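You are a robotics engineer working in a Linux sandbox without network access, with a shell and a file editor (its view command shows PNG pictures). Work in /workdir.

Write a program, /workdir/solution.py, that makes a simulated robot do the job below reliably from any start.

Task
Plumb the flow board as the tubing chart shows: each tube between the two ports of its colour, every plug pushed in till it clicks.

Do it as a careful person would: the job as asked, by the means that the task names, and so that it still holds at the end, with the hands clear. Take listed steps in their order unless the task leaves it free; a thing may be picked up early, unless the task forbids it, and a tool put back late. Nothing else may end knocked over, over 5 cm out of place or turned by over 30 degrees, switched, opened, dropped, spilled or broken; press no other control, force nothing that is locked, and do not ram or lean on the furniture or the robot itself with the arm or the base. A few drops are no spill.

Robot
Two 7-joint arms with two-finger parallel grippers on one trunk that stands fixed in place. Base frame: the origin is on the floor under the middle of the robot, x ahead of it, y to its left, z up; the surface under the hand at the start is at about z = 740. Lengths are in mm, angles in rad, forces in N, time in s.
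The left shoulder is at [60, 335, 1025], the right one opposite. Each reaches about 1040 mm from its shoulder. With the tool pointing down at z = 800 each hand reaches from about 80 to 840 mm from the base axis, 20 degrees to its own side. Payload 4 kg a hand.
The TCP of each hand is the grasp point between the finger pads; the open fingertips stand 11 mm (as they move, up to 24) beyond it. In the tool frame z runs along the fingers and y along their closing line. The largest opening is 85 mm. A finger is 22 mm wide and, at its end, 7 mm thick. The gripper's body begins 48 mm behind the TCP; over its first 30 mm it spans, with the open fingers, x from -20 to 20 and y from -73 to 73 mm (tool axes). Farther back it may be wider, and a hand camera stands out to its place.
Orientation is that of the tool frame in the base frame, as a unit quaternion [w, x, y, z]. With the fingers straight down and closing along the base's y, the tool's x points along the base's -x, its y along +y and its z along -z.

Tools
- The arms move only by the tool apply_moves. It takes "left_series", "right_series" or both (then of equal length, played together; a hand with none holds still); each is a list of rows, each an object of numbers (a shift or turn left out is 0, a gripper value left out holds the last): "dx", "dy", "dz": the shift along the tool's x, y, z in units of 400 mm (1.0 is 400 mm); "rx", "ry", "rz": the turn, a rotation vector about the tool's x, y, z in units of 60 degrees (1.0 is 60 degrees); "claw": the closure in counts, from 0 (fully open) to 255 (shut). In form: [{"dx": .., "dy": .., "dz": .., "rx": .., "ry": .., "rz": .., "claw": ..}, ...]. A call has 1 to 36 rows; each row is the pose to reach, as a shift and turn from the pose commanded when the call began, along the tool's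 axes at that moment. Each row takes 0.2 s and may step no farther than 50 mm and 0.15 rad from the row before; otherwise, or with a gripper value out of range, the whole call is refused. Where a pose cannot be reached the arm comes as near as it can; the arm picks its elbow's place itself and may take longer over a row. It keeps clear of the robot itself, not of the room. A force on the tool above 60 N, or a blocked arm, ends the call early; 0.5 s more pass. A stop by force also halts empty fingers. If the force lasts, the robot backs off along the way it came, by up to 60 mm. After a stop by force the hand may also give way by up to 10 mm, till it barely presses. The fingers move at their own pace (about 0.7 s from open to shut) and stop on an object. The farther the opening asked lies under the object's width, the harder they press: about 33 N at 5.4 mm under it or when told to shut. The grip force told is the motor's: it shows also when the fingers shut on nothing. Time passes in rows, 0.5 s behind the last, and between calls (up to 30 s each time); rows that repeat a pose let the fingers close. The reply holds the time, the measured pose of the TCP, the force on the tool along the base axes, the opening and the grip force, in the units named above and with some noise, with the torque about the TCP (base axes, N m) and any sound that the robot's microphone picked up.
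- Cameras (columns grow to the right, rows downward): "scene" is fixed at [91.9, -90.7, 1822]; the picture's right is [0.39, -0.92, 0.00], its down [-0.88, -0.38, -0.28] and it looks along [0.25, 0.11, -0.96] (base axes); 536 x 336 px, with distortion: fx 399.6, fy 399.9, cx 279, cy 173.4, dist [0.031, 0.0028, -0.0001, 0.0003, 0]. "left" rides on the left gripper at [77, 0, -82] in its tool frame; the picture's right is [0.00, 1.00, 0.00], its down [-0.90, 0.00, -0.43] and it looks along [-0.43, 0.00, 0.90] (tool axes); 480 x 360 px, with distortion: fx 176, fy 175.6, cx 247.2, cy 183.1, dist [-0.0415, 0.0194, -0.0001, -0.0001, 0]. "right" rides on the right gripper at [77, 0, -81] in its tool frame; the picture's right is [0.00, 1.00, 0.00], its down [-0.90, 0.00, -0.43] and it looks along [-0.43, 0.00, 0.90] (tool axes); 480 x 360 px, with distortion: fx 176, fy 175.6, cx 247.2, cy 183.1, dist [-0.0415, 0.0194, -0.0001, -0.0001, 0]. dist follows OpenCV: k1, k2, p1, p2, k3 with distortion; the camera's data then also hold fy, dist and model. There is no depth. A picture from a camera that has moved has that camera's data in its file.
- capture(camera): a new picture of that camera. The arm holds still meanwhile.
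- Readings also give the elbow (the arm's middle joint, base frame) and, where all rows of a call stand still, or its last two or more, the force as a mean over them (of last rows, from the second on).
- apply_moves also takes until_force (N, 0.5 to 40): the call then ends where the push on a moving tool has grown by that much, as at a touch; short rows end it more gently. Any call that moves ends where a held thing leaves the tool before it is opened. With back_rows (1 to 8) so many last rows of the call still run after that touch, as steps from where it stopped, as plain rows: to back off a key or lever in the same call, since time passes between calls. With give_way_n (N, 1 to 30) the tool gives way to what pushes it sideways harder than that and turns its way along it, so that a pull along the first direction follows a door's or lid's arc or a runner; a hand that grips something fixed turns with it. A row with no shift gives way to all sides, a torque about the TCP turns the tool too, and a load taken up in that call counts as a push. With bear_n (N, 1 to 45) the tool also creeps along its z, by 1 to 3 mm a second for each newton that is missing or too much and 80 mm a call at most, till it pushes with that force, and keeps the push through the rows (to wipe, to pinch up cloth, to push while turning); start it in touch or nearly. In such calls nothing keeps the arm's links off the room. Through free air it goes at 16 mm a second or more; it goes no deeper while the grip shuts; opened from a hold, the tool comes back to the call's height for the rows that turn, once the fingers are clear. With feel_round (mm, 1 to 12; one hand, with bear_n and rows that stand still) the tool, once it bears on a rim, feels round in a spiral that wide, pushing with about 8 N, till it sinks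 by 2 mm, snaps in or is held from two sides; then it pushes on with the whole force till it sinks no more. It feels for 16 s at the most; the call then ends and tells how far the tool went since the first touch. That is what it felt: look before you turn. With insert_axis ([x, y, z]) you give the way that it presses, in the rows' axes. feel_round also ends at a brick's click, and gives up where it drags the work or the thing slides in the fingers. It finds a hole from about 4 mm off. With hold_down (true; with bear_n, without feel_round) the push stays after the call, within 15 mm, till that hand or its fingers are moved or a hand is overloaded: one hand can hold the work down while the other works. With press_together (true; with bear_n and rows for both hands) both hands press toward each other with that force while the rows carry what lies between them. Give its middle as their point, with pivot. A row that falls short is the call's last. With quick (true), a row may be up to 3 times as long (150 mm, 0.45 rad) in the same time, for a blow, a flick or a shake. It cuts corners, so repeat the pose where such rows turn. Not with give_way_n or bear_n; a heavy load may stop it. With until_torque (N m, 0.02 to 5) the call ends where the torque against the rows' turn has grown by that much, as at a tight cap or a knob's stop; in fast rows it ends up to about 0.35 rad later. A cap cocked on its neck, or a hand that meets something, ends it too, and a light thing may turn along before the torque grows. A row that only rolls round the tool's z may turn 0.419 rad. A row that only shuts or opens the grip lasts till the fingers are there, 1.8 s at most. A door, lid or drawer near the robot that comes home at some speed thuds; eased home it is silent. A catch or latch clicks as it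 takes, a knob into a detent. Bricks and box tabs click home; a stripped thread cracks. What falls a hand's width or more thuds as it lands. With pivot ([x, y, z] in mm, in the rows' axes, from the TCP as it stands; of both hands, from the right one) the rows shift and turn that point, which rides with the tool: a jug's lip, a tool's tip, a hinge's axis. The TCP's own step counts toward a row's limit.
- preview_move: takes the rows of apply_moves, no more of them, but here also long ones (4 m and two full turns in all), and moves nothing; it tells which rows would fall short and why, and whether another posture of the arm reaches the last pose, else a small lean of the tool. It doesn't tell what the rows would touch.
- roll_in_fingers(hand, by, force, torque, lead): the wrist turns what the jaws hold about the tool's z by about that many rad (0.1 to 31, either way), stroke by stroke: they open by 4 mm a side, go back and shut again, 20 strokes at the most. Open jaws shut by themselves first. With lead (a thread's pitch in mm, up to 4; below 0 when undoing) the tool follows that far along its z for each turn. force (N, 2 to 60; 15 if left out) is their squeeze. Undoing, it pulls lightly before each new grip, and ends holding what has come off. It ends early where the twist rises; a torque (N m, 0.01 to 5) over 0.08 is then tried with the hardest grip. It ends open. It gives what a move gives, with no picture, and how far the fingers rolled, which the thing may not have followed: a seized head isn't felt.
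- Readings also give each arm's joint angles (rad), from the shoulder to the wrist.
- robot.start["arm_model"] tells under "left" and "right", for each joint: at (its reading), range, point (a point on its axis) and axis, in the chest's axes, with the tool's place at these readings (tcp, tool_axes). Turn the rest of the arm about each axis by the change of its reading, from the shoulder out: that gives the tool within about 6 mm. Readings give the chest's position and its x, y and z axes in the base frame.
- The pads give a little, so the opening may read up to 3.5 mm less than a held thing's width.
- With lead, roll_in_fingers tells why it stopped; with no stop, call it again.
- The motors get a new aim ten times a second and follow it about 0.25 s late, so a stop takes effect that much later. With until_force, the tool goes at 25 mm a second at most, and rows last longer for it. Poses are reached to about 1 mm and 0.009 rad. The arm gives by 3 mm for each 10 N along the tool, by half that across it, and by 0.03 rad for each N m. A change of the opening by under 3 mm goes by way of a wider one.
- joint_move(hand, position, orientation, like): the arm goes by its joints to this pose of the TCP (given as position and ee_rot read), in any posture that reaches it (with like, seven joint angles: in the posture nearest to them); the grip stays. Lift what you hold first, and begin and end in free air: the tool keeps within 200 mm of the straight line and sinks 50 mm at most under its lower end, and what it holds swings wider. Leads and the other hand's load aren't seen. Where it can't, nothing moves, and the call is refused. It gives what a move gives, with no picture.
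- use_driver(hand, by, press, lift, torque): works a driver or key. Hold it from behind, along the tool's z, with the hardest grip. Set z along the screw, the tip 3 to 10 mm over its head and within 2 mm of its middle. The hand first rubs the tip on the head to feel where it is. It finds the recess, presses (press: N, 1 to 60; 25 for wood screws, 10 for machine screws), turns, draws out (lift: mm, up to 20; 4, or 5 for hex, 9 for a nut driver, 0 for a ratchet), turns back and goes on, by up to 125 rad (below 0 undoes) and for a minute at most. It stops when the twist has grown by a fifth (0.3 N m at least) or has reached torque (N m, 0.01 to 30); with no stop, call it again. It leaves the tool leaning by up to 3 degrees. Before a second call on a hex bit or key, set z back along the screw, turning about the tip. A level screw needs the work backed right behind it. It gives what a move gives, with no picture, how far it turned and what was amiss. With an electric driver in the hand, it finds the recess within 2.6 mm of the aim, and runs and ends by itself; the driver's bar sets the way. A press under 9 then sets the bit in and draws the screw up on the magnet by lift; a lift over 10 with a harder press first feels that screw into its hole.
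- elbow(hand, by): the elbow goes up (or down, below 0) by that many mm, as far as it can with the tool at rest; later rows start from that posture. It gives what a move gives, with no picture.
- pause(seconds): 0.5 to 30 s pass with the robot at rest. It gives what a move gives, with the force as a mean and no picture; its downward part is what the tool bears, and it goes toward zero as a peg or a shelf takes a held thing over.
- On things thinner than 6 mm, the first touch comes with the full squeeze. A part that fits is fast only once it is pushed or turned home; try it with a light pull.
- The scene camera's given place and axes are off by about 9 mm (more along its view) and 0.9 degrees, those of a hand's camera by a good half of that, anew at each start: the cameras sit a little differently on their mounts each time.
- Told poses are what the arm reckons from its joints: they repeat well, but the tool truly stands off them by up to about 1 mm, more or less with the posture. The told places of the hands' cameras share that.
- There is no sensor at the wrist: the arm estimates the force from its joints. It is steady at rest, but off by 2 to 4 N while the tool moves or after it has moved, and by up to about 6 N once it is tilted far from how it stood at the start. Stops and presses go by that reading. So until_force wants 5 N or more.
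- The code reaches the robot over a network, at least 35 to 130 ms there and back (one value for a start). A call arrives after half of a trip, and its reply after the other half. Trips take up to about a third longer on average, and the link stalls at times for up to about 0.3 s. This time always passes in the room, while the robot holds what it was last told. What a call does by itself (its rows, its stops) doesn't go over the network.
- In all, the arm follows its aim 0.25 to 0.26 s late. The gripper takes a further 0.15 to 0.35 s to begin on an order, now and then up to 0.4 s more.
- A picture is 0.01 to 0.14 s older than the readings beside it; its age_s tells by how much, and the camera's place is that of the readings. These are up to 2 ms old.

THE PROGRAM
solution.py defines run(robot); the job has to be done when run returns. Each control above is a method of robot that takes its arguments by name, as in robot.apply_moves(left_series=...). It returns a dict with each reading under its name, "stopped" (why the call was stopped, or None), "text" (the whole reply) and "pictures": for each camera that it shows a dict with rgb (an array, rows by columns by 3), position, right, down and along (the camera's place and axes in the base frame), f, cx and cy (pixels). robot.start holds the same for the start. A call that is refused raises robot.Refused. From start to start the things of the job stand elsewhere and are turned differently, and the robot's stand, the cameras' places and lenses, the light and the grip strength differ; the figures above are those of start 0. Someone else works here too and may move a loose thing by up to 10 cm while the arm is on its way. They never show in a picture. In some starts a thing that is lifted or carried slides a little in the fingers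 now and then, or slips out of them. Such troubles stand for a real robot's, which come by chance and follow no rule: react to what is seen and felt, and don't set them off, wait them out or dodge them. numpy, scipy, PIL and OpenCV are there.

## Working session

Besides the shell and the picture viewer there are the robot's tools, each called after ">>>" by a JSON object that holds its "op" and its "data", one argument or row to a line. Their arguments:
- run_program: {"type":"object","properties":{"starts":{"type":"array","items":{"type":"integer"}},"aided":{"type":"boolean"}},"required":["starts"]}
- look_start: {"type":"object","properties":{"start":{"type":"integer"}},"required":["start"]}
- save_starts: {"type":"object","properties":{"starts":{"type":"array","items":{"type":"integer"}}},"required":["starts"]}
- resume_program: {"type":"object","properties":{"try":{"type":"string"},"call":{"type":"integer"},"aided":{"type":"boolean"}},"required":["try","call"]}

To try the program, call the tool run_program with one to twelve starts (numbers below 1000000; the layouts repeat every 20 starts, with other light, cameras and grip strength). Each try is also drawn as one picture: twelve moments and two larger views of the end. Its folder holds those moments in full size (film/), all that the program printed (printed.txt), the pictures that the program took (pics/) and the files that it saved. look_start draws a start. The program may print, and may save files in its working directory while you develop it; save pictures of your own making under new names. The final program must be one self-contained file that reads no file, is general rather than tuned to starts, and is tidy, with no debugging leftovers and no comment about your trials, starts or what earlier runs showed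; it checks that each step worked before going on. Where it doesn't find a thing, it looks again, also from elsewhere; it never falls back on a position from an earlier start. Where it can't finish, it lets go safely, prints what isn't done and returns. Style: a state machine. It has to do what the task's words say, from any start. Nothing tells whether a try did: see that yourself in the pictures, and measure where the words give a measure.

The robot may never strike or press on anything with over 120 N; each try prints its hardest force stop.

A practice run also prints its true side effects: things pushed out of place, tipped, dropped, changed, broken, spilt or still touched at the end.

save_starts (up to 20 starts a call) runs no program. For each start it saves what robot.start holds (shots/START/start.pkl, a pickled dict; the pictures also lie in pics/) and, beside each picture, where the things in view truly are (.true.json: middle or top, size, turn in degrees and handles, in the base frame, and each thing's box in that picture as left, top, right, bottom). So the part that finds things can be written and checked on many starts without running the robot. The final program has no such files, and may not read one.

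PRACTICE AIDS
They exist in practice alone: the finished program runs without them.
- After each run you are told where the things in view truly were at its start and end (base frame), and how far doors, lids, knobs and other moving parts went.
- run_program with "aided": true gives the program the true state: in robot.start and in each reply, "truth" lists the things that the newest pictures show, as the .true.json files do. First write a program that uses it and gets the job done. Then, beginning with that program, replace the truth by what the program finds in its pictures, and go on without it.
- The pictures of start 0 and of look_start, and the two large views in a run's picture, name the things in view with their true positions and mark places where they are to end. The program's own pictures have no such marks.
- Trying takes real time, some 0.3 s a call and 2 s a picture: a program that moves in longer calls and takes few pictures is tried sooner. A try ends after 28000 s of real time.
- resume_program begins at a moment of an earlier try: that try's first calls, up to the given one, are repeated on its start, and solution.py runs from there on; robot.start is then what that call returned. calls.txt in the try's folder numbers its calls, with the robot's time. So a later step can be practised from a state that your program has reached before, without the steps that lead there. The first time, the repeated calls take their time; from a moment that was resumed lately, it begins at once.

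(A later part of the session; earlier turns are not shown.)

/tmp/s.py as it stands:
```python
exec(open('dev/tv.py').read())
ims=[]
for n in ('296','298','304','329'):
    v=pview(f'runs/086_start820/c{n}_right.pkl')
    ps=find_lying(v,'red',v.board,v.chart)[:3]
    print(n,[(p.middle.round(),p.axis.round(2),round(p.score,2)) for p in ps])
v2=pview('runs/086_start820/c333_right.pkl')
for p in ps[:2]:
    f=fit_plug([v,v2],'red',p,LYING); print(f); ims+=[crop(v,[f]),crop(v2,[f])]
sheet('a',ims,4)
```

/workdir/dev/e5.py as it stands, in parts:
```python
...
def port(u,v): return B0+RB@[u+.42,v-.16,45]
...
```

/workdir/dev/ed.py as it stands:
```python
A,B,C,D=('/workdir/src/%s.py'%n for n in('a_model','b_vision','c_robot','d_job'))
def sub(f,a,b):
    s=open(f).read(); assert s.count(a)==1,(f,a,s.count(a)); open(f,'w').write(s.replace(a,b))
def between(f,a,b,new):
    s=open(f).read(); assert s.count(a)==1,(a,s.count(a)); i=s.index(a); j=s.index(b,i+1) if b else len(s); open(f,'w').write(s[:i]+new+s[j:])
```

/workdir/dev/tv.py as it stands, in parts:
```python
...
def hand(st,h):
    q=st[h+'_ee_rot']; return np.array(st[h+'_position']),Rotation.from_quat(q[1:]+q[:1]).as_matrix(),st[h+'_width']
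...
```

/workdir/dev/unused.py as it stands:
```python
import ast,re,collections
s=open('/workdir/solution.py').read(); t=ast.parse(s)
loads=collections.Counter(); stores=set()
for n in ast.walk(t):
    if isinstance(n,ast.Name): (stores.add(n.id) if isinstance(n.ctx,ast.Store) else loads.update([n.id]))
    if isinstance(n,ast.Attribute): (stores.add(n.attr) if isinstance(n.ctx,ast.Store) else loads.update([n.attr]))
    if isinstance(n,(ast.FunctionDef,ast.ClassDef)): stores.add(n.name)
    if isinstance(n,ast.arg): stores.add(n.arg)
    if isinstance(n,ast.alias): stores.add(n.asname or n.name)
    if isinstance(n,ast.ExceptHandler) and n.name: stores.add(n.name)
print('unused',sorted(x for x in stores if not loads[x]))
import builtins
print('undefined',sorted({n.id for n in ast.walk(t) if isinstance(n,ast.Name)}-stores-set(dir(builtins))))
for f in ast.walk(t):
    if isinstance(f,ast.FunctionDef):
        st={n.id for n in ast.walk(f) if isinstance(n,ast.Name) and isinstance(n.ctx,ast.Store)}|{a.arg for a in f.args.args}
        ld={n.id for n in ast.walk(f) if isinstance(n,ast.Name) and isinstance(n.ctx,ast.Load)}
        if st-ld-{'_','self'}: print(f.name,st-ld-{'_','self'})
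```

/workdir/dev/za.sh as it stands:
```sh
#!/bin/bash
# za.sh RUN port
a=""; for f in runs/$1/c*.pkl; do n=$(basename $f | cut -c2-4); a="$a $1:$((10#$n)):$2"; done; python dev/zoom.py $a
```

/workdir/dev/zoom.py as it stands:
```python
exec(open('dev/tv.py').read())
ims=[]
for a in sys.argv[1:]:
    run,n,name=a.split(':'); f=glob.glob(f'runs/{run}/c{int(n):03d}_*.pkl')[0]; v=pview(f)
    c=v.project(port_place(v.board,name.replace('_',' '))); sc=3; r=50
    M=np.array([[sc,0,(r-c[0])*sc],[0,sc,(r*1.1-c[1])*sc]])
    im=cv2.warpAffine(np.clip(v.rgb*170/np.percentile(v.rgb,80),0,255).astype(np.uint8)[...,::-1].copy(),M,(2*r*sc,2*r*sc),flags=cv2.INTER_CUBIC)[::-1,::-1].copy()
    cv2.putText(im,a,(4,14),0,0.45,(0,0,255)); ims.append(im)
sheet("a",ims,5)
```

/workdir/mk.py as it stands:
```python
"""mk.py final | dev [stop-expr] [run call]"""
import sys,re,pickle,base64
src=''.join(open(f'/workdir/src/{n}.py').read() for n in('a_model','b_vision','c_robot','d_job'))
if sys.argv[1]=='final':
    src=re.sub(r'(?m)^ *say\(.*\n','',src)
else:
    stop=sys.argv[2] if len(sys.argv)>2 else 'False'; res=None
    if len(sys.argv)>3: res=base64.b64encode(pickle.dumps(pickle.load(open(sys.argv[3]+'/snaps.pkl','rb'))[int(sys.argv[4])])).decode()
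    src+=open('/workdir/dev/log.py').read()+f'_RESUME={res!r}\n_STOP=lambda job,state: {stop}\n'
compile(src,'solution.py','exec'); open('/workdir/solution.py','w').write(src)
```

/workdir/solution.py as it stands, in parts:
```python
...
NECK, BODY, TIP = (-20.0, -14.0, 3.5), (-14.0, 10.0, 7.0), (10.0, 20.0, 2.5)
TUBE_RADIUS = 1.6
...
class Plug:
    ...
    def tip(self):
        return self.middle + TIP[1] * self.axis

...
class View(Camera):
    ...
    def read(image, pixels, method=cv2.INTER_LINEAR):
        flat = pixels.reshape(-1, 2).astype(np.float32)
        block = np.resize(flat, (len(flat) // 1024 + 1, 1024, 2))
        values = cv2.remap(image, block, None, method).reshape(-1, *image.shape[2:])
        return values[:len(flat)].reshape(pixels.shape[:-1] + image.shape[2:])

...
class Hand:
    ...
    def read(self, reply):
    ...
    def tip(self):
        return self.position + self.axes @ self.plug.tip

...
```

>>> {"op": "resume_program", "data": {
  "try": "086_start852",
  "call": 315
}}

```text
start 852: the program ran to its end; ended at 624 s after 31 calls; force stops 0; side effects: flow red tube a is still touched; picture: runs/097_start852/film.png
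truly, at the start (base frame, mm): red tube middle [535.0, -188.0, 743.0]; red tube plug middle [437.0, -179.0, 747.0], turned 103.0 degrees; red tube plug middle [454.0, -243.0, 747.0], turned 103.0 degrees; yellow tube middle [579.0, -250.0, 743.0]; yellow tube plug middle [627.0, -100.0, 747.0], turned -21.0 degrees; yellow tube plug middle [532.0, -401.0, 747.0], turned 156.0 degrees; blue tube middle [637.0, -306.0, 745.0]; blue tube plug middle [550.0, -267.0, 747.0], turned 84.0 degrees; blue tube plug middle [541.0, -321.0, 748.0], turned 169.0 degrees; green tube middle [640.0, 383.0, 743.0]; green tube plug middle [572.0, 453.0, 747.0], turned 62.0 degrees; green tube plug middle [543.0, 394.0, 747.0], turned 62.0 degrees; black tube middle [520.0, 263.0, 743.0]; black tube plug middle [448.0, 330.0, 747.0], turned 64.0 degrees; black tube plug middle [422.0, 269.0, 747.0], turned 65.0 degrees; flow board middle [479.0, 36.0, 762.0], turned -87.0 degrees
truly, at the end (base frame, mm): red tube middle [458.0, 190.0, 907.0]; red tube plug middle [441.0, 275.0, 880.0], turned 94.0 degrees; red tube plug middle [442.0, 112.0, 798.0], turned -69.0 degrees; yellow tube middle [463.0, 96.0, 818.0]; yellow tube plug middle [489.0, 114.0, 795.0], turned 72.0 degrees; yellow tube plug middle [491.0, 67.0, 796.0], turned -68.0 degrees; blue tube middle [463.0, 27.0, 800.0]; blue tube plug middle [540.0, 19.0, 795.0], turned -154.0 degrees; blue tube plug middle [445.0, 65.0, 795.0], turned 58.0 degrees; green tube middle [475.0, -119.0, 851.0]; green tube plug middle [546.0, -106.0, 795.0], turned -50.0 degrees; green tube plug middle [469.0, -49.0, 795.0], turned 70.0 degrees; black tube middle [415.0, -87.0, 859.0]; black tube plug middle [413.0, -7.0, 795.0], turned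 68.0 degrees; black tube plug middle [471.0, -95.0, 795.0], turned -98.0 degrees; flow board middle [479.0, 36.0, 762.0], turned -87.0 degrees
```

```bash
cd /workdir && dev/za.sh 097_start852 injector_1; cp v/a.png v/b.png; grep -E '#|heard' runs/097_start852/log.txt | cut -c1-170 | tail -42; python dev/x_from.py 082_start844 321 R "injector 1" red /tmp/b1.txt
```

```text
   # Plug(middle=array([-0.88, -0.  , 24.35]), axis=array([ 0.67, -0.  ,  0.74]), score=0.0) True 42.00765212186307
   # above [ 0.01 -0.07  3.3 ]
   # press [-0.59 -0.27 -0.6 ] -0.39999999999997726
   # press [ 0.68  0.28 -2.65] 1.0
   # press [ 0.44  0.23 -4.14] 3.0
   # press [ 0.56  0.28 -5.5 ] 5.100000000000023
   # press [ 0.59  0.03 -7.07] 7.0
   # press [ 0.87  0.64 -8.72] 8.799999999999955
   # pushed [ 0.87  0.64 -8.72] 0
   # stalled 176.0
   # sweep -87.16283206857429 [-0.99 19.98  0.  ] [ -9.13 -17.79  -0.  ]
   # swept [-0.07  0.13  3.25] 176.0
   # above [-0.39  0.24  2.99]
   # press [0.81 0.09 1.53] 2.0
   # press [2.25 1.01 1.3 ] 5.199999999999932
   # pushed [2.25 1.01 1.3 ] 0
   # 176.0
   # felt [ 0.11  2.99 -6.89]
   # press [ 0.1   3.   -6.88] 3.5
   # press [ 0.1   3.16 -6.84] 6.899999999999977
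   # press [-0.    2.96 -7.54] 9.699999999999932
   # pushed [-0.    2.96 -7.54] 0
left [388.14  -7.97 740.37] -84.21491356909233 0.023990157749196328 6
right [387.23  -7.39 740.31] -84.03162885158812 0.028812499708038786 6
```

>>> {"op": "resume_program", "data": {
  "try": "082_start844",
  "call": 305
}}

```text
start 844: the program ran to its end; ended at 619 s after 28 calls; force stops 0; side effects: flow red tube a is still touched; picture: runs/098_start844/film.png
truly, at the start (base frame, mm): red tube middle [494.0, -227.0, 744.0]; red tube plug middle [396.0, -233.0, 747.0], turned 110.0 degrees; red tube plug middle [423.0, -293.0, 747.0], turned -172.0 degrees; yellow tube middle [542.0, -231.0, 743.0]; yellow tube plug middle [554.0, -74.0, 747.0], turned -4.0 degrees; yellow tube plug middle [525.0, -388.0, 747.0], turned 168.0 degrees; blue tube middle [393.0, -307.0, 743.0]; blue tube plug middle [296.0, -318.0, 747.0], turned 114.0 degrees; blue tube plug middle [325.0, -378.0, 747.0], turned 114.0 degrees; green tube middle [447.0, 356.0, 743.0]; green tube plug middle [365.0, 408.0, 747.0], turned 76.0 degrees; green tube plug middle [350.0, 344.0, 747.0], turned 76.0 degrees; black tube middle [477.0, 209.0, 743.0]; black tube plug middle [399.0, 269.0, 747.0], turned 70.0 degrees; black tube plug middle [379.0, 206.0, 747.0], turned 75.0 degrees; flow board middle [388.0, -8.0, 762.0], turned -84.0 degrees
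truly, at the end (base frame, mm): red tube middle [375.0, 144.0, 897.0]; red tube plug middle [347.0, 231.0, 880.0], turned 84.0 degrees; red tube plug middle [347.0, 66.0, 795.0], turned -70.0 degrees; yellow tube middle [364.0, 61.0, 823.0]; yellow tube plug middle [393.0, 70.0, 795.0], turned 70.0 degrees; yellow tube plug middle [398.0, 24.0, 795.0], turned -70.0 degrees; blue tube middle [425.0, 39.0, 807.0]; blue tube plug middle [352.0, 19.0, 795.0], turned 93.0 degrees; blue tube plug middle [450.0, -22.0, 795.0], turned -72.0 degrees; green tube middle [417.0, -152.0, 873.0]; green tube plug middle [381.0, -94.0, 795.0], turned 70.0 degrees; green tube plug middle [462.0, -146.0, 795.0], turned -90.0 degrees; black tube middle [389.0, -76.0, 805.0]; black tube plug middle [324.0, -55.0, 795.0], turned 59.0 degrees; black tube plug middle [386.0, -139.0, 795.0], turned -98.0 degrees; flow board middle [388.0, -8.0, 762.0], turned -84.0 degrees
```

```bash
cd /workdir && dev/za.sh 098_start844 injector_1; grep -E '#|heard' runs/098_start844/log.txt | cut -c1-170 | tail -42; python -c "
import cv2,numpy as np
cv2.imwrite('v/a.png',np.vstack([cv2.imread('v/b.png'),cv2.imread('v/a.png')]))"
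```

```text
   # Plug(middle=array([-0.42,  0.  , 24.64]), axis=array([ 0.67, -0.  ,  0.74]), score=0.0) True 42.12542383607459
   # above [0.21 0.48 3.29]
   # press [ 0.11  0.78 -0.21] 0.0
   # press [ 0.61  0.28 -2.41] 1.2999999999999545
   # press [ 0.51  0.18 -4.71] 2.5
   # press [ 0.84  0.05 -5.94] 4.7000000000000455
   # press [ 0.64  0.24 -7.94] 6.2000000000000455
   # press [ 0.14  0.82 -8.75] 8.799999999999955
   # pushed [ 0.14  0.82 -8.75] 0
   # stalled 176.0
   # sweep -84.0316288515856 [-2.08 19.89  0.  ] [ -8.14 -18.27  -0.  ]
   # swept [-0.25 -0.79  3.19] 176.0
   # above [-0.04  0.53  3.18]
   # press [-0.14 -0.07 -0.02] 0.2999999999999545
   # press [-0.11  0.48 -2.48] 1.2999999999999545
   # press [ 0.04  0.55 -4.96] 2.2999999999999545
   # press [ 0.1   0.47 -6.07] 4.600000000000023
   # press [ 0.1   0.17 -9.17] 5.0
23 t608.4 r515 moves | R [352.5, 49.9, 812.4] h-70 r0 l43 F[-4, -3, 15] w13.6 g24 q[0.6, 0.8, 0.2, 2.0, -1.4, 0.9, -0.5]  ['heard: snap']
   # press [  0.23   0.32 -10.73] 6.899999999999977
   # pushed [  0.23   0.32 -10.73] 1
```

View /workdir/v/a.png

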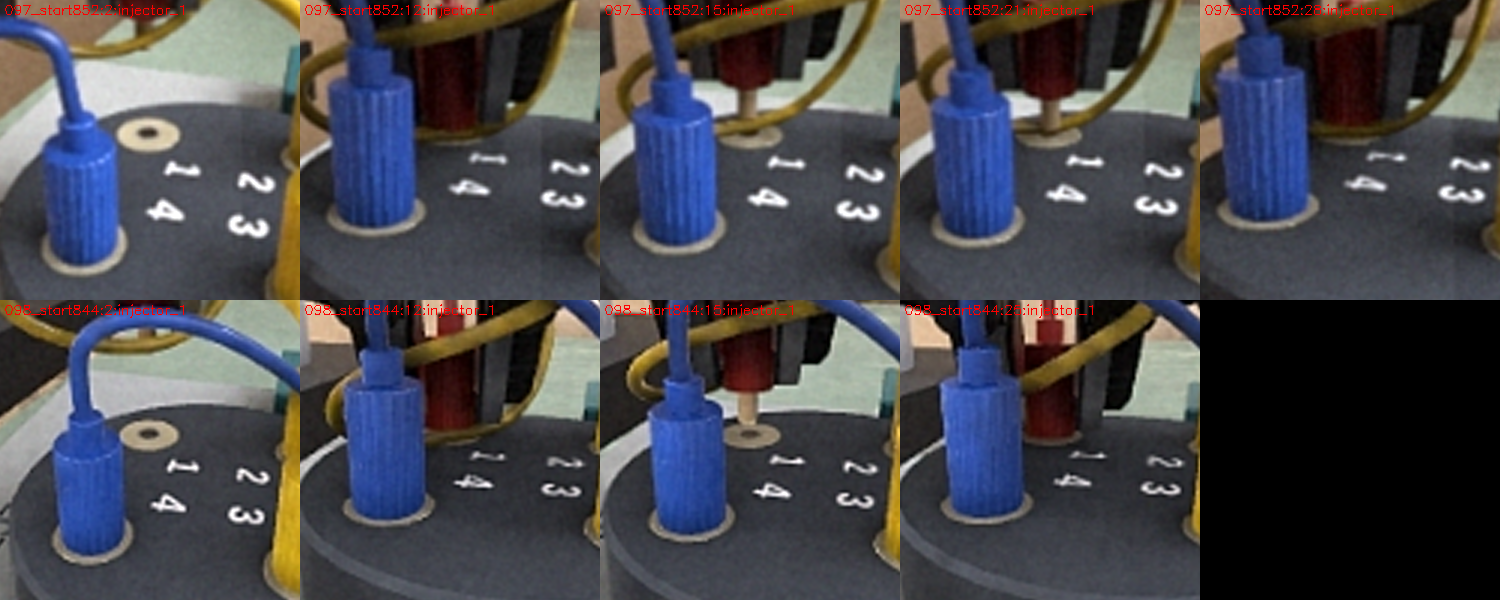

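```bash
cd /workdir && python mk.py final && cp solution.py final_v19.py && rm -rf src_v19 && cp -r src src_v19 && wc -l solution.py && cat src/d_job.py
```

```text
1563 solution.py


# ---------------------------------------------------------------- the job

PARK_Z, PARK_ASIDE = 1070.0, 290.0
RAISED_Z = 1200.0  # from this height, a tube hangs clear of the board
BENCH_HALF = 590.0
CARRY_STEP, PAIR_STEP = 26.0, 13.0
# Ways to take a lying plug: the camera toward its tip (1) or its tube (-1), the hand's lean,
# the plug's place between the pads, and a bonus. The first way leaves the plug ready.
WAYS = [(1, -48, (-1.5, 0, 25), 0.3), (-1, 0, (-2, 0, 19), 0.06), (-1, 25, (0.5, 0, 22), 0.04),
        (1, 0, (2, 0, 19), 0.02), (-1, -25, (-3, 0, 21), 0.0)]
# Where room is short, the fingers go nearer to the tip, nearer to the neck or on the tube, at a cost.
SHIFTS = {0: 0.0, 9: 0.35, -9: 0.5, -30: 0.6}
# A hanging plug is taken at this height, with this place between the pads and this slant.
CATCH_Z, CATCH_POINT, CATCH_SLANT = 975.0, (4.0, 0.0, 20.2), 40.0
PORT_HEADING = 70.0
# How far the arm is asked to go beyond where it is held up; it pushes with about 3 N a mm.
LIGHT, GENTLE, MEDIUM, FIRM = 3.3, 4.5, 5.5, 8.0
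SWEEPS = (0, 180, 40, -140, -40, 140)  # ways to sweep a port, as angles from the way into the nearest loop
SNAG_FORCES = (6, 10, 40)  # N; a hand that is held back tries every way out before it pulls harder
SETBACKS_PER_TUBE = 12


class State(Enum):
    FIND_BOARD = auto()
    CALIBRATE = auto()
    READ_CHART = auto()
    CHOOSE_TUBE = auto()
    PICK_UP = auto()
    CATCH = auto()
    SWAP = auto()
    PLUG_IN = auto()
    CHECK = auto()
    RECOVER = auto()
    SEEK_BOARD = auto()
    UNPLUG = auto()
    PRESS_AGAIN = auto()
    PUT_DOWN = auto()
    FINISH = auto()
    DONE = auto()


@dataclass
class Grasp:
    plug: Plug
    way: tuple
    shift: float
    merit: float = 0.0

    def pose(self, hand, above=0.0):
        sense, lean, point, _ = self.way
        heading = hand.side * 40 + wrapped(heading_of(sense * self.plug.axis) - hand.side * 40)
        return pose(self.plug.middle + self.shift * self.plug.axis + above * UP, heading, lean, point)


def catch_pose(plug, heading):
    """The pose for taking a plug that points down, with the gripper clear of its tube."""
    ahead, aside, up = plug.axis @ turn(UP, heading)
    roll, tilt = np.degrees([np.arctan2(aside, -up), np.arcsin(-ahead)])
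    lean = min(CATCH_SLANT + max(tilt, 0), CATCH_SLANT + tilt + 7, 65)
    return pose(plug.middle, heading, lean, CATCH_POINT, np.clip(roll, -35, 35))


def port_pose(hand, place):
    """The pose at which the held plug stands upright with its tip at a place."""
    return pose(place, hand.side * PORT_HEADING, hand.slant, hand.plug.tip)


class Job:
    """The state machine: each state is the method of its name, which returns the next state."""

    def __init__(self, robot):
        self.rig = Rig(robot)
        self.hands = self.rig.hands
        self.board = self.chart = self.routes = self.colour = self.failed = None
        self.seated = set()
        self.setbacks = Counter()  # by tube, and by tube and state
        self.pushes, self.sweeps = Counter(), Counter()  # by port
        self.missed = []  # places at which taking a plug has been tried
        self.hang_z = CATCH_Z
        self.board_sought = False
        self.pops_answered = 0

    def step(self, state):
        try:
            return getattr(self, state.name.lower())()
        except (Setback, ValueError, cv2.error) as setback:
            print(f"{state.name.lower()} ({self.colour or 'setting up'}): {setback}")
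        self.failed = state
        self.setbacks.update([self.colour, (self.colour, state)])
        return State.RECOVER if self.setbacks[self.colour] < SETBACKS_PER_TUBE + 3 else State.FINISH

    def plumbed(self, colour):
        return bool(self.routes) and self.seated.issuperset(self.routes[colour])

    @property
    def waiting(self):
        """The tubes that are neither plumbed nor given up."""
        return [colour for colour in COLOURS if not self.plumbed(colour) and self.setbacks[colour] < SETBACKS_PER_TUBE]

    def next_for_tube(self):
        """The state that brings the tube in work on, from how its two plugs are now."""
        seated = len(self.seated.intersection(self.routes[self.colour]))
        held = sum(hand.plug is not None for hand in self.hands)
        if seated == 2:
            return State.CHOOSE_TUBE
        if seated + sum(hand.ready for hand in self.hands) == 2:
            return State.PLUG_IN
        return State.UNPLUG if seated else (State.PICK_UP, State.CATCH, State.SWAP)[held]

    def parking(self, hand, ahead=0.0, aside=PARK_ASIDE, z=PARK_Z, heading=0.0, lean=0.0):
        """A pose that is easy for the arm, at about this distance from the board's middle."""
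        x, y, _ = self.board.origin
        return hand.eased(pose(np.array([x + ahead, y + hand.side * aside, z]), heading, lean))

    def park(self, *hands):
        up = {hand: hand.eased(shifted(hand.pose, UP * max(0, 1000 - hand.position[2]))) for hand in hands}
        self.rig.move(up, {hand: self.parking(hand) for hand in hands})
        for hand in hands:
            if hand.twisted or abs(hand.joints[2]) > 0.4:
                with contextlib.suppress(Setback):
                    self.rig.straighten(hand, self.parking(hand))

    def loop_middles(self):
        """For each seated tube, the point between the necks of its plugs."""
        return {colour: np.mean([seated_plug(self.board, name).middle for name in names], axis=0) - NECK[0] * UP
                for colour, names in self.routes.items() if self.plumbed(colour)}

    def withdraw(self, hand, swerve=False):
        """Let go and get clear: straight back, or in a way that sheds a loop from a knuckle or the camera."""
        rig = self.rig
        rig.grip(hand, max(hand.width, AJAR))
        if hand.position[2] >= 1040:
            return
        back, aside, outward = -hand.axes[:, 2], hand.side * LEFT, level(hand.heading)
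        start = shifted(hand.pose, 40 * back)
        straight = [60 * back, 40 * aside + 80 * UP]
        off_knuckle = [30 * AHEAD + 20 * UP, 110 * UP, 70 * aside]
        off_camera = [15 * UP - 105 * outward, 120 * UP, 105 * outward + 70 * aside]
        off_its_end = [70 * AHEAD - 80 * outward, 130 * UP, 80 * outward - 70 * AHEAD + 70 * aside]
        first, last = (off_knuckle, straight) if swerve else (straight, off_knuckle)
        for force, steps in itertools.product(SNAG_FORCES, (first, off_camera, off_its_end, last)):
            *way, end = (shifted(start, shift) for shift in np.cumsum(steps, axis=0))
            rig.move({hand: start}, step=20, touching=True)
            if rig.move(*({hand: goal} for goal in (*way, hand.eased(end))), step=30, touching=True, until_force=force):
                return
            say("snag", force, len(steps), hand.position - start[:3], rig.look(hand).focal)
        raise Setback(f"the {hand.name} hand is caught")

    def overviews(self):
        """Both hands' views of the table, from one pair of places after the other."""
        self.park(*self.hands)
        for ahead, aside, heading in ((0, PARK_ASIDE, 0), (-20, 110, 60), (0, 430, 30), (90, 200, 0)):
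            lookouts = {hand: self.parking(hand, ahead, aside, heading=hand.side * heading) for hand in self.hands}
            self.rig.move(lookouts, widths=dict.fromkeys(self.hands, OPEN), hold=2)
            views = {hand: self.rig.look(hand) for hand in self.hands}
            if aside == PARK_ASIDE:
                self.follow_board(list(views.values()))
            yield views

    def follow_board(self, views):
        """Take up the board's new place if the views show that it has been moved."""
        here = (*self.board.origin[:2], self.board.yaw)
        guesses = here + lattice(np.arange(-110, 111, 20), np.arange(-110, 111, 20), np.arange(-25, 26, 10))
        seen, quality = find_pattern(views, False, guesses, leeway=(10, 10, 0, 4))
        _, quality_here = find_pattern(views, False, [here], leeway=np.zeros(4))
        moved = max(np.linalg.norm(port_place(seen, name) - port_place(self.board, name)) for name in PORTS)
        say("follow", seen.origin, seen.yaw, quality, quality_here / quality, moved)
        if quality > 0.42 and quality_here < 0.8 * quality:
            print(f"The board has moved by up to {moved:.0f} mm.")
            for hand in self.hands:
                self.board = hand.board = Frame(*seen.origin[:2], hand.board.origin[2], seen.yaw)

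    # -- getting to know the place

    def find_board(self):
        rig = self.rig
        guesses = lattice(np.arange(240, 621, 20), np.arange(-300, 301, 20), np.arange(-120, -59, 12))
        for ahead, aside in ((430, 330), (350, 140), (540, 140)):
            views = [View(rig.capture("scene"))] + [rig.look(hand) for hand in self.hands]
            fits = [find_pattern(some, False, guesses) for some in (views, views[1:])]  # an arm may block the scene
            board, quality = max(fits, key=lambda fit: fit[1])
            say("board", board.origin, board.yaw, quality)
            rig.move({hand: shifted(hand.pose, UP * (PARK_Z - hand.position[2])) for hand in self.hands})
            if quality > 0.45:
                self.board = board
                return State.CALIBRATE
            rig.move({hand: pose(np.array([ahead, hand.side * aside, PARK_Z]), 0) for hand in self.hands})
        raise Setback("the board isn't to be seen")

    def calibrate(self):
        for hand in self.hands:
            self.rig.straighten(hand, self.parking(hand))
        for hand in self.hands:
            sightings, colours = [], []
            for heading, lean, distance, aside in ((0, 0, 200, 0), (-50, 0, 130, 0), (35, 25, 110, 0),
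                                                   (65, 25, 100, -20), (100, 25, 100, 30), (65, 0, 70, 60)):
                target = self.board.to_base([-hand.side * aside, 0, 0])
                target[2] = TABLE_Z + PORT_TOP
                self.rig.move({hand: pose(target, hand.side * heading, lean, (30, 0, distance))}, hold=2)
                view = self.rig.look(hand)
                seen, _ = find_pattern([view], False, [(*self.board.origin[:2], self.board.yaw)])
                rings = find_rings(view, seen)
                if len(rings) >= 3:
                    sightings.append((view, rings))
                    colours.append(plate_colour(view, seen))
            self.park(hand)
            if len(sightings) < 4:
                raise Setback(f"the {hand.name} camera doesn't see the ports")
            board, mount, error = calibrate(sightings, self.board)
            say("calibrated", board.origin, board.yaw, mount[:3], np.degrees(mount[3:]), error, len(sightings))
            if error > 0.3:
                raise Setback(f"the {hand.name} camera's views of the ports don't agree")
            grey = np.median(colours, axis=0)
            hand.mount, hand.gains = mount, hand.gains * grey.mean() / grey
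            self.board = hand.board = board
        return State.READ_CHART

    def read_chart(self):
        x, y, _ = self.board.origin
        guesses = lattice(x + np.arange(110, 360, 20), y + np.arange(-300, 301, 20), np.arange(-126, -53, 12))
        for aside, hand in itertools.product((0, 130), self.hands):
            self.rig.move({hand: self.parking(hand, 70, aside, 1050, lean=-48)}, hold=1)
            view = self.rig.look(hand)
            self.park(hand)
            self.chart, quality = find_pattern([view], True, guesses)
            self.routes = read_chart(view, self.chart) if quality > 0.5 else None
            say("chart", self.chart.origin, self.chart.yaw, quality, self.routes)
            if self.routes:
                return State.CHOOSE_TUBE
        raise Setback("the chart can't be read")

    def choose_tube(self):
        """Work from the board's near right to its far left; a tube that can't be got waits for the rest."""
        if self.popped or not self.waiting:
            return State.CHECK
        in_order = sorted(self.waiting, key=lambda colour: sum(v - u for u, v in map(PORTS.get, self.routes[colour])))
        self.colour = min(in_order, key=lambda colour: self.setbacks[colour, State.PICK_UP] // 3)
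        return self.next_for_tube()

    # -- taking a tube from where it lies

    def room(self, goal):
        """How many mm, up to 16, the hand keeps from the board and the chart in a pose."""
        points = goal[:3] + hand_points(NARROW) @ tool_axes(*goal[3:]).T
        by_board, by_chart = self.board.to_local(points), self.chart.to_local(points)
        if np.abs(points[:, 1] - self.board.origin[1]).max() > BENCH_HALF:
            return 0
        heights = (np.maximum(board_height(by_board, gap, self.seated), chart_height(by_chart, 2 * gap + 6))
                   for gap in range(0, 16, 2))
        return 2 * sum(np.all(height <= np.maximum(by_board[:, 2], 0)) for height in heights)

    def among_loops(self, goal):
        """How many mm the hand reaches, in a pose, into the room that the seated tubes may take."""
        points = goal[:3] + hand_points(WIDE) @ tool_axes(*goal[3:]).T
        return max([0] + [LOOP_REACH - np.linalg.norm(points - middle, axis=1).min()
                          for middle in self.loop_middles().values()])

    def cleared(self, hand, goal, way):
        """An easy pose, shifted along a way till the hand can hook no seated tube."""
        while self.among_loops(hand.eased(goal)):
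            goal = shifted(goal, 10 * way)
        return hand.eased(goal)

    def approach(self, hand, grasp):
        """The poses on the way to just above a plug; the hand turns before it leans, or its wrist would flip."""
        near = grasp.pose(hand, 55)
        return self.cleared(hand, pose(grasp.plug.middle + 150 * UP, near[3]), UP + hand.side * LEFT), near

    def grasps(self, hand, view, plugs):
        """The grasps on these plugs that have room, the most promising first."""
        found = []
        for plug, (shift, cost) in itertools.product(plugs, SHIFTS.items()):
            misses = sum(plug.distance(place) < 22 for place in self.missed)
            merit = min(plug.score, 0.7) - cost - 0.5 * crowding(view, plug, shift) - 0.3 * misses
            for way in WAYS:
                grasp = Grasp(plug, way, shift)
                if room := self.room(grasp.pose(hand)):
                    bonus = way[3] * (-0.2 if misses % 2 else 0.2 if shift else 1)
                    grasp.merit = merit + bonus - 0.6 / room - 0.005 * self.among_loops(grasp.pose(hand))
                    found.append(grasp)
        say("choices", [(p.middle.round(), p.score.round(2)) for p in plugs], [(g.plug.middle.round(), g.way[:2], g.shift, round(g.merit, 2)) for g in sorted(found, key=lambda grasp: -grasp.merit)[:1]])
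        return sorted(found, key=lambda grasp: -grasp.merit)

    def sighted_plugs(self):
        """Places where a plug of the tube in work seems to lie, each with the hand for it."""
        for views in self.overviews():
            sighted = []
< truncated lines 292-437 >
..._pose(keeper), giver: pose(low, giver.heading, lean, giver.plug.middle)},
                 step=PAIR_STEP)
        rig.grip(giver, 50)
        away = shifted(giver.pose, -50 * giver.axes[:, 2])
        rig.move({giver: away}, {giver: shifted(away, giver.side * 90 * LEFT)}, step=CARRY_STEP)
        return self.next_for_tube()

    # -- plugging in

    def port_of(self, hand):
        """The port of the tube in work that lies on this hand's side."""
        return sorted(self.routes[self.colour], key=PORTS.get)[self.hands.index(hand)]

    def plug_in(self):
        """The right hand goes first, so that the left one tips the loop away from the free ports."""
        rig = self.rig
        hand = [hand for hand in self.hands if hand.ready][-1]
        name = self.port_of(hand)
        port = port_place(hand.board, name)
        self.come_down(hand, port)
        view = rig.look(hand)
        if not (self.sight_ports(hand, view, port) or self.board_sought):
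            return State.SEEK_BOARD
        port, self.board_sought = port_place(hand.board, name), False
        loop = self.nearest_loop(port)
        if self.pushes[name] or loop and lies_over(view, loop, port):
            self.sweep(hand, port)
        self.pushes[name] += 1
        snaps = rig.heard["snap"]
        try:
            self.push_home(hand, port, self.pushes[name] % 2 == 1, snaps)
        finally:
            if rig.heard["snap"] > snaps:
                self.seated.add(name)
        if name not in self.seated:
            rig.nudge(hand, 40 * UP, step=10)
            hand.ready = self.pushes[name] % 2 == 1
            raise Setback(f"the plug didn't click in the port '{name}'")
        say("home", name, rig.look(hand).focal)
        self.withdraw(hand, swerve=self.beside_loops(hand))
        return self.next_for_tube()

    def carry(self, hand, port, *way, **options):
        """Move the held plug through places ahead of, beyond and above a port; a hand with the other end follows."""
        followers = [other for other in self.hands if other.ready and other is not hand]
        legs = ({hand: port_pose(hand, port + (ahead, -hand.side * beyond, above)),
                 **{other: port_pose(other, port + (ahead, other.side * 165, above + 50)) for other in followers}}
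                for ahead, beyond, above in way)
        return self.rig.move(*legs, step=PAIR_STEP, hold=1, **options)

    def come_down(self, hand, port):
        """Bring the held plug to just above a port."""
        top = 150 if self.rig.other(hand).ready and np.linalg.norm(hand.tip - port) > 60 else 70
        crests = (middle - LOOP_LEAN * AHEAD for middle in self.loop_middles().values())
        if any(np.linalg.norm((crest - port)[:2]) < 40 for crest in crests):
            # From beyond the port, the loop that leans over it goes under the sloping fingers, not under their tips.
            self.carry(hand, port, (0, 60, top), (0, 60, 25))
            if self.carry(hand, port, (0, 0, 25), touching=True, until_force=8):
                return
            # The hand is held back: the loop has slipped over one end of the camera.
            for ahead in (70, -70):
                say("noosed", ahead, self.rig.look(hand).focal)
                self.carry(hand, port, (0, 60, 33), touching=True)
                if self.carry(hand, port, (ahead, 60, 33), (ahead, 60, top), touching=True, until_force=8):
                    break
        self.carry(hand, port, (0, 0, top), (0, 0, 25))

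    def beside_loops(self, hand):
        """Whether the hand's way back leads along loops, all on the near side, that a knuckle could catch."""
        loops = np.reshape([*self.loop_middles().values()], (-1, 3)) - hand.position
        return np.any(loops @ level(hand.heading) > 0) and np.all(loops @ AHEAD < -20)

    def plugs_in_view(self, hand, view):
        """The ports in which a view shows the plug that was seated there."""
        return {name for colour, names in self.routes.items() for name in self.seated.intersection(names)
                if shows_plug(view, colour, seated_plug(hand.board, name))}

    def sight_ports(self, hand, view, port):
        """Whether the hand sees a free port or seated plugs; its frame of the board follows the free ports."""
        rings = {name: place for name, place in find_rings(view, hand.board, reach=20).items()
                 if name not in self.seated and np.linalg.norm(place - port) < 115}
        say("rings", {name: place - port_place(hand.board, name) for name, place in rings.items()})
        if rings and min(np.linalg.norm(place - port_place(hand.board, name)) for name, place in rings.items()) > 1.8:
            hand.board = aligned(hand.board, rings)
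        return bool(rings) or len(self.plugs_in_view(hand, view)) >= 2

    def nearest_loop(self, port):
        """The colour of the seated tube that is nearest to a port, or None."""
        loops = self.loop_middles()
        return min(loops, key=lambda colour: np.linalg.norm(loops[colour] - port), default=None)

    def way_into(self, loop, port):
        """The heading from a port into a seated tube's loop, square to the leg that comes from the nearer plug."""
        near, far = sorted((port_place(self.board, name) - port for name in self.routes[loop]), key=np.linalg.norm)
        return heading_of(far - (far @ unit(near)) * unit(near))

    def sweep(self, hand, port):
        """Brush aside any tube that lies over the port with the plug's tip, in another direction each time."""
        def low(shift):
            return port_pose(hand, port + 2 * UP + shift)

        def stroke(heading, length):
            """As much of this shift as keeps the hand clear of the seated plugs."""
            shifts = np.outer(np.arange(5, length + 1, 5), level(heading))
            return [0 * UP, *itertools.takewhile(lambda shift: self.room(low(shift)) >= 6, shifts)][-1]

        loop, name = self.nearest_loop(port), self.port_of(hand)
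        heading = (self.way_into(loop, port) if loop else hand.heading) + SWEEPS[self.sweeps[name] % len(SWEEPS)]
        self.sweeps[name] += 1
        start = stroke(heading + 180, 20)
        end = max((stroke(heading + aside, 40) for aside in (0, 30, -30)), key=level(heading).dot)
        say("sweep", heading, start, end)
        self.rig.move(*({hand: low(shift)} for shift in (1.5 * start + 40 * UP, start, 0 * UP, end, UP)),
                      step=8, touching=True, until_force=12)
        say("swept", hand.tip - port, self.rig.look(hand).focal)

    def set_in(self, hand, port, snaps):
        """Set the plug's tip on the port and push."""
        for _ in range(2):
            self.rig.move({hand: port_pose(hand, port + 3 * UP)}, step=5, hold=1, touching=True, until_force=12)
        say("above", hand.tip - port)
        self.press(hand, port, GENTLE, snaps)

    def push_home(self, hand, port, afresh, snaps):
        """Push the plug in; if there is no new click, clear what lies under it and feel round for the hole."""
        rig = self.rig
        self.set_in(hand, port, snaps)
        for _ in range(2 if afresh else 0):
            if rig.heard["snap"] == snaps and port[2] - hand.tip[2] > TIP[1] - TIP[0] - 2 * TUBE_RADIUS:
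                say("stalled", rig.look(hand).focal)
                rig.nudge(hand, 50 * UP, step=10)
                self.sweep(hand, port)
                self.set_in(hand, port, snaps)
        if rig.heard["snap"] == snaps:
            say(rig.look(hand).focal)
            rig.move({hand: port_pose(hand, port + (max(hand.tip[2] - port[2], 0) + 3) * UP)}, touching=True)
            rig.nudge(hand, 0 * UP, hold=3, bear_n=12, feel_round=5 if afresh else 9,
                      insert_axis=hand.plug.axis.tolist())
            say("felt", hand.tip - port)
            self.press(hand, port, FIRM, snaps)

    def press(self, hand, port, limit, snaps):
        """Push down till the plug doesn't yield: firmly once its tip is in, lightly once it has clicked home."""
        rig, aim = self.rig, hand.position[2]
        while hand.position[2] - aim <= limit and port[2] - hand.tip[2] < 18:
            rig.nudge(hand, -3.5 * UP, step=2)
            aim -= 3.5
            say("press", hand.tip - port, hand.position[2] - aim)
            depth = port[2] - hand.tip[2]
            if rig.heard["snap"] > snaps:
                limit = LIGHT if depth > 9 else MEDIUM
            elif depth > 2.5:
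                limit = FIRM
        say("pushed", hand.tip - port, rig.heard["snap"] - snaps)
        rig.nudge(hand, max(hand.position[2] - aim - 1, 0) * UP)

    @property
    def popped(self):
        """Whether a plug that counts as seated has been heard to pop, with nothing done about it yet."""
        heard = self.rig.heard
        return len(self.seated) > heard["snap"] - heard["pop"] and heard["pop"] > self.pops_answered

    def check(self):
        """See that every plug still stands in its port."""
        unseen = set(self.seated)
        for views in self.overviews():
            for hand, view in views.items():
                unseen -= self.plugs_in_view(hand, view)
            if not unseen:
                return State.PRESS_AGAIN if self.popped else State.CHOOSE_TUBE if self.waiting else State.FINISH
        print(f"check: no plug is to be seen in {', '.join(sorted(unseen))}")
        self.seated -= unseen
        self.setbacks.update({colour: 3 for colour, names in self.routes.items() if unseen.intersection(names)})
        return State.CHOOSE_TUBE

    # -- when something has gone wrong

    def recover(self):
        """Get the empty hands clear, and start afresh where a step keeps failing."""
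        if not self.routes:
            return State.FIND_BOARD if self.setbacks[None] < 3 else State.FINISH
        if self.setbacks[self.colour, State.CHECK] >= 3:
            return State.FINISH
        for hand in self.hands:
            if not hand.plug:
                self.withdraw(hand)
                if self.failed is State.RECOVER:
                    self.rig.straighten(hand, self.parking(hand))
                self.park(hand)
        if not any(hand.plug for hand in self.hands):
            return State.CHOOSE_TUBE
        repeated = (self.failed in (State.CATCH, State.SWAP, State.UNPLUG)
                    and self.setbacks[self.colour, self.failed] % 2 == 0)
        if repeated or self.setbacks[self.colour] >= SETBACKS_PER_TUBE:
            return State.PUT_DOWN
        return self.next_for_tube()

    def seek_board(self):
        """Look for the board from above: with the empty hand, or with both while they hold the tube."""
        lookers = [hand for hand in self.hands if not hand.plug]
        if lookers:
            self.park(*lookers)
        else:
            lookers = self.hands
            self.rig.move({hand: shifted(hand.pose, 130 * UP) for hand in lookers},
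                          {hand: self.parking(hand, 0, 90, heading=hand.side * 50) for hand in lookers},
                          step=PAIR_STEP, hold=1)
        self.follow_board([self.rig.look(hand) for hand in lookers])
        self.board_sought = True
        return State.PLUG_IN

    def take_seated(self, hand):
        """Take the plug in this hand's port; the fingers come down shut, so that no loop gets between them."""
        rig, plug = self.rig, seated_plug(hand.board, self.port_of(hand))
        heading = hand.side * (PORT_HEADING + (0, 25, -25)[self.setbacks[self.colour, State.UNPLUG] % 3])
        goal = catch_pose(plug, heading)
        outside = shifted(goal, 30 * level(heading) + 20 * UP)
        rig.move({hand: shifted(outside, 40 * level(heading) + 160 * UP)}, {hand: outside}, widths={hand: SHUT})
        rig.grip(hand, AJAR)
        for _ in range(2):
            rig.move({hand: goal}, step=5, touching=True, until_force=12)
        say(rig.look(hand).focal)
        rig.take(hand, plug)

    def unplug(self):
        """Draw the tube's seated plug out again, so that its other plug can be taken anew."""
        rig = self.rig
        hand = next(hand for hand in self.hands if self.port_of(hand) in self.seated)
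        other, port = rig.other(hand), port_place(self.board, self.port_of(hand))
        if other.plug:
            rig.move({other: port_pose(other, port + 80 * UP + other.side * 160 * LEFT)}, step=PAIR_STEP)
        else:
            next(self.overviews())
        self.take_seated(hand)
        rig.nudge(hand, 20 * UP, step=4)
        self.seated.remove(self.port_of(hand))
        rig.move({holder: shifted(holder.pose, 130 * UP) for holder in self.hands if holder.plug}, step=PAIR_STEP)
        say(rig.look(hand).focal)
        return self.next_for_tube()

    def press_again(self):
        """A plug has popped but still stands in its port: push on one after the other till it clicks."""
        for self.colour, hand in itertools.product(COLOURS, self.hands):
            if self.popped and self.port_of(hand) in self.seated:
                with contextlib.suppress(Setback):
                    self.take_seated(hand)
                    self.press(hand, port_place(hand.board, self.port_of(hand)), FIRM, self.rig.heard["snap"])
                self.withdraw(hand, swerve=self.beside_loops(hand))
                self.park(hand)
        self.pops_answered = self.rig.heard["pop"]
        return State.CHECK

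    def put_down(self):
        """Let go of the tube: where it is if one end is seated, else on the table beside the board."""
        rig = self.rig
        holders = sorted((hand for hand in self.hands if hand.plug), key=lambda hand: hand.position[2])
        for hand in holders:
            if hand is holders[-1] and not self.seated.intersection(self.routes[self.colour]):
                heading = np.copysign(90, hand.heading)
                way = ((PARK_ASIDE, RAISED_Z), (PARK_ASIDE, PARK_Z), (430, TABLE_Z + 50))
                rig.move({hand: hand.eased(shifted(hand.pose, max(RAISED_Z - hand.position[2], 0) * UP))},
                         *({hand: self.parking(hand, 0, aside, z, heading)} for aside, z in way), step=CARRY_STEP)
                self.missed.append(np.append(hand.position[:2], TABLE_Z))
            self.withdraw(hand)
            self.park(hand)
        return State.CHOOSE_TUBE

    def finish(self):
        for hand in self.hands if self.board else ():
            try:
                if hand.plug:
                    self.rig.nudge(hand, min(TABLE_Z + 100 - hand.position[2], 0) * UP, until_force=SNAG_FORCES[0])
                self.withdraw(hand)
                self.park(hand)
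            except Setback as setback:
                print(f"finish: {setback}")
        undone = [colour for colour in COLOURS if not self.plumbed(colour)]
        print(f"Not plumbed: {', '.join(undone)}." if undone else "All tubes are plumbed as the chart shows.")
        return State.DONE


def run(robot):
    job = Job(robot)
    state = State.FIND_BOARD
    while state is not State.DONE:
        state = job.step(state)
```

```bash
cd /workdir && python - <<'EOF'
exec(open('dev/ed.py').read())
sub(D, """        for _ in range(2 if afresh else 0):
            if rig.heard["snap"] == snaps and port[2] - hand.tip[2] > TIP[1] - TIP[0] - 2 * TUBE_RADIUS:
""", """        tip_in = port[2] - hand.tip[2] > TIP[1] - TIP[0] - 2 * TUBE_RADIUS
        for _ in range(2 if afresh and tip_in else 0):
            if rig.heard["snap"] == snaps:
""")
EOF
python mk.py final && cp solution.py final_v19.py && rm -rf src_v19 && cp -r src src_v19 && python dev/unused.py; awk 'length>120' solution.py; grep -n "say(" solution.py; python -m pyflakes solution.py 2>/dev/null; grep -n "def push_home" -A 22 solution.py
```

```text
unused ['_', 'catch', 'check', 'choose_tube', 'find_board', 'finish', 'pick_up', 'plug_in', 'press_again', 'put_down', 'recover', 'run', 'seek_board', 'swap', 'unplug']
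undefined []
1408:    def push_home(self, hand, port, afresh, snaps):
1409-        """Push the plug in; if there is no new click, clear what lies under it and feel round for the hole."""
1410-        rig = self.rig
1411-        self.set_in(hand, port, snaps)
1412-        tip_in = port[2] - hand.tip[2] > TIP[1] - TIP[0] - 2 * TUBE_RADIUS
1413-        for _ in range(2 if afresh and tip_in else 0):
1414-            if rig.heard["snap"] == snaps:
1415-                rig.nudge(hand, 50 * UP, step=10)
1416-                self.sweep(hand, port)
1417-                self.set_in(hand, port, snaps)
1418-        if rig.heard["snap"] == snaps:
1419-            rig.move({hand: port_pose(hand, port + (max(hand.tip[2] - port[2], 0) + 3) * UP)}, touching=True)
1420-            rig.nudge(hand, 0 * UP, hold=3, bear_n=12, feel_round=5 if afresh else 9,
1421-                      insert_axis=hand.plug.axis.tolist())
1422-            self.press(hand, port, FIRM, snaps)
1423-
1424-    def press(self, hand, port, limit, snaps):
1425-        """Push down till the plug doesn't yield: firmly once its tip is in, lightly once it has clicked home."""
1426-        rig, aim = self.rig, hand.position[2]
1427-        while hand.position[2] - aim <= limit and port[2] - hand.tip[2] < 18:
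1428-            rig.nudge(hand, -3.5 * UP, step=2)
1429-            aim -= 3.5
1430-            depth = port[2] - hand.tip[2]
```

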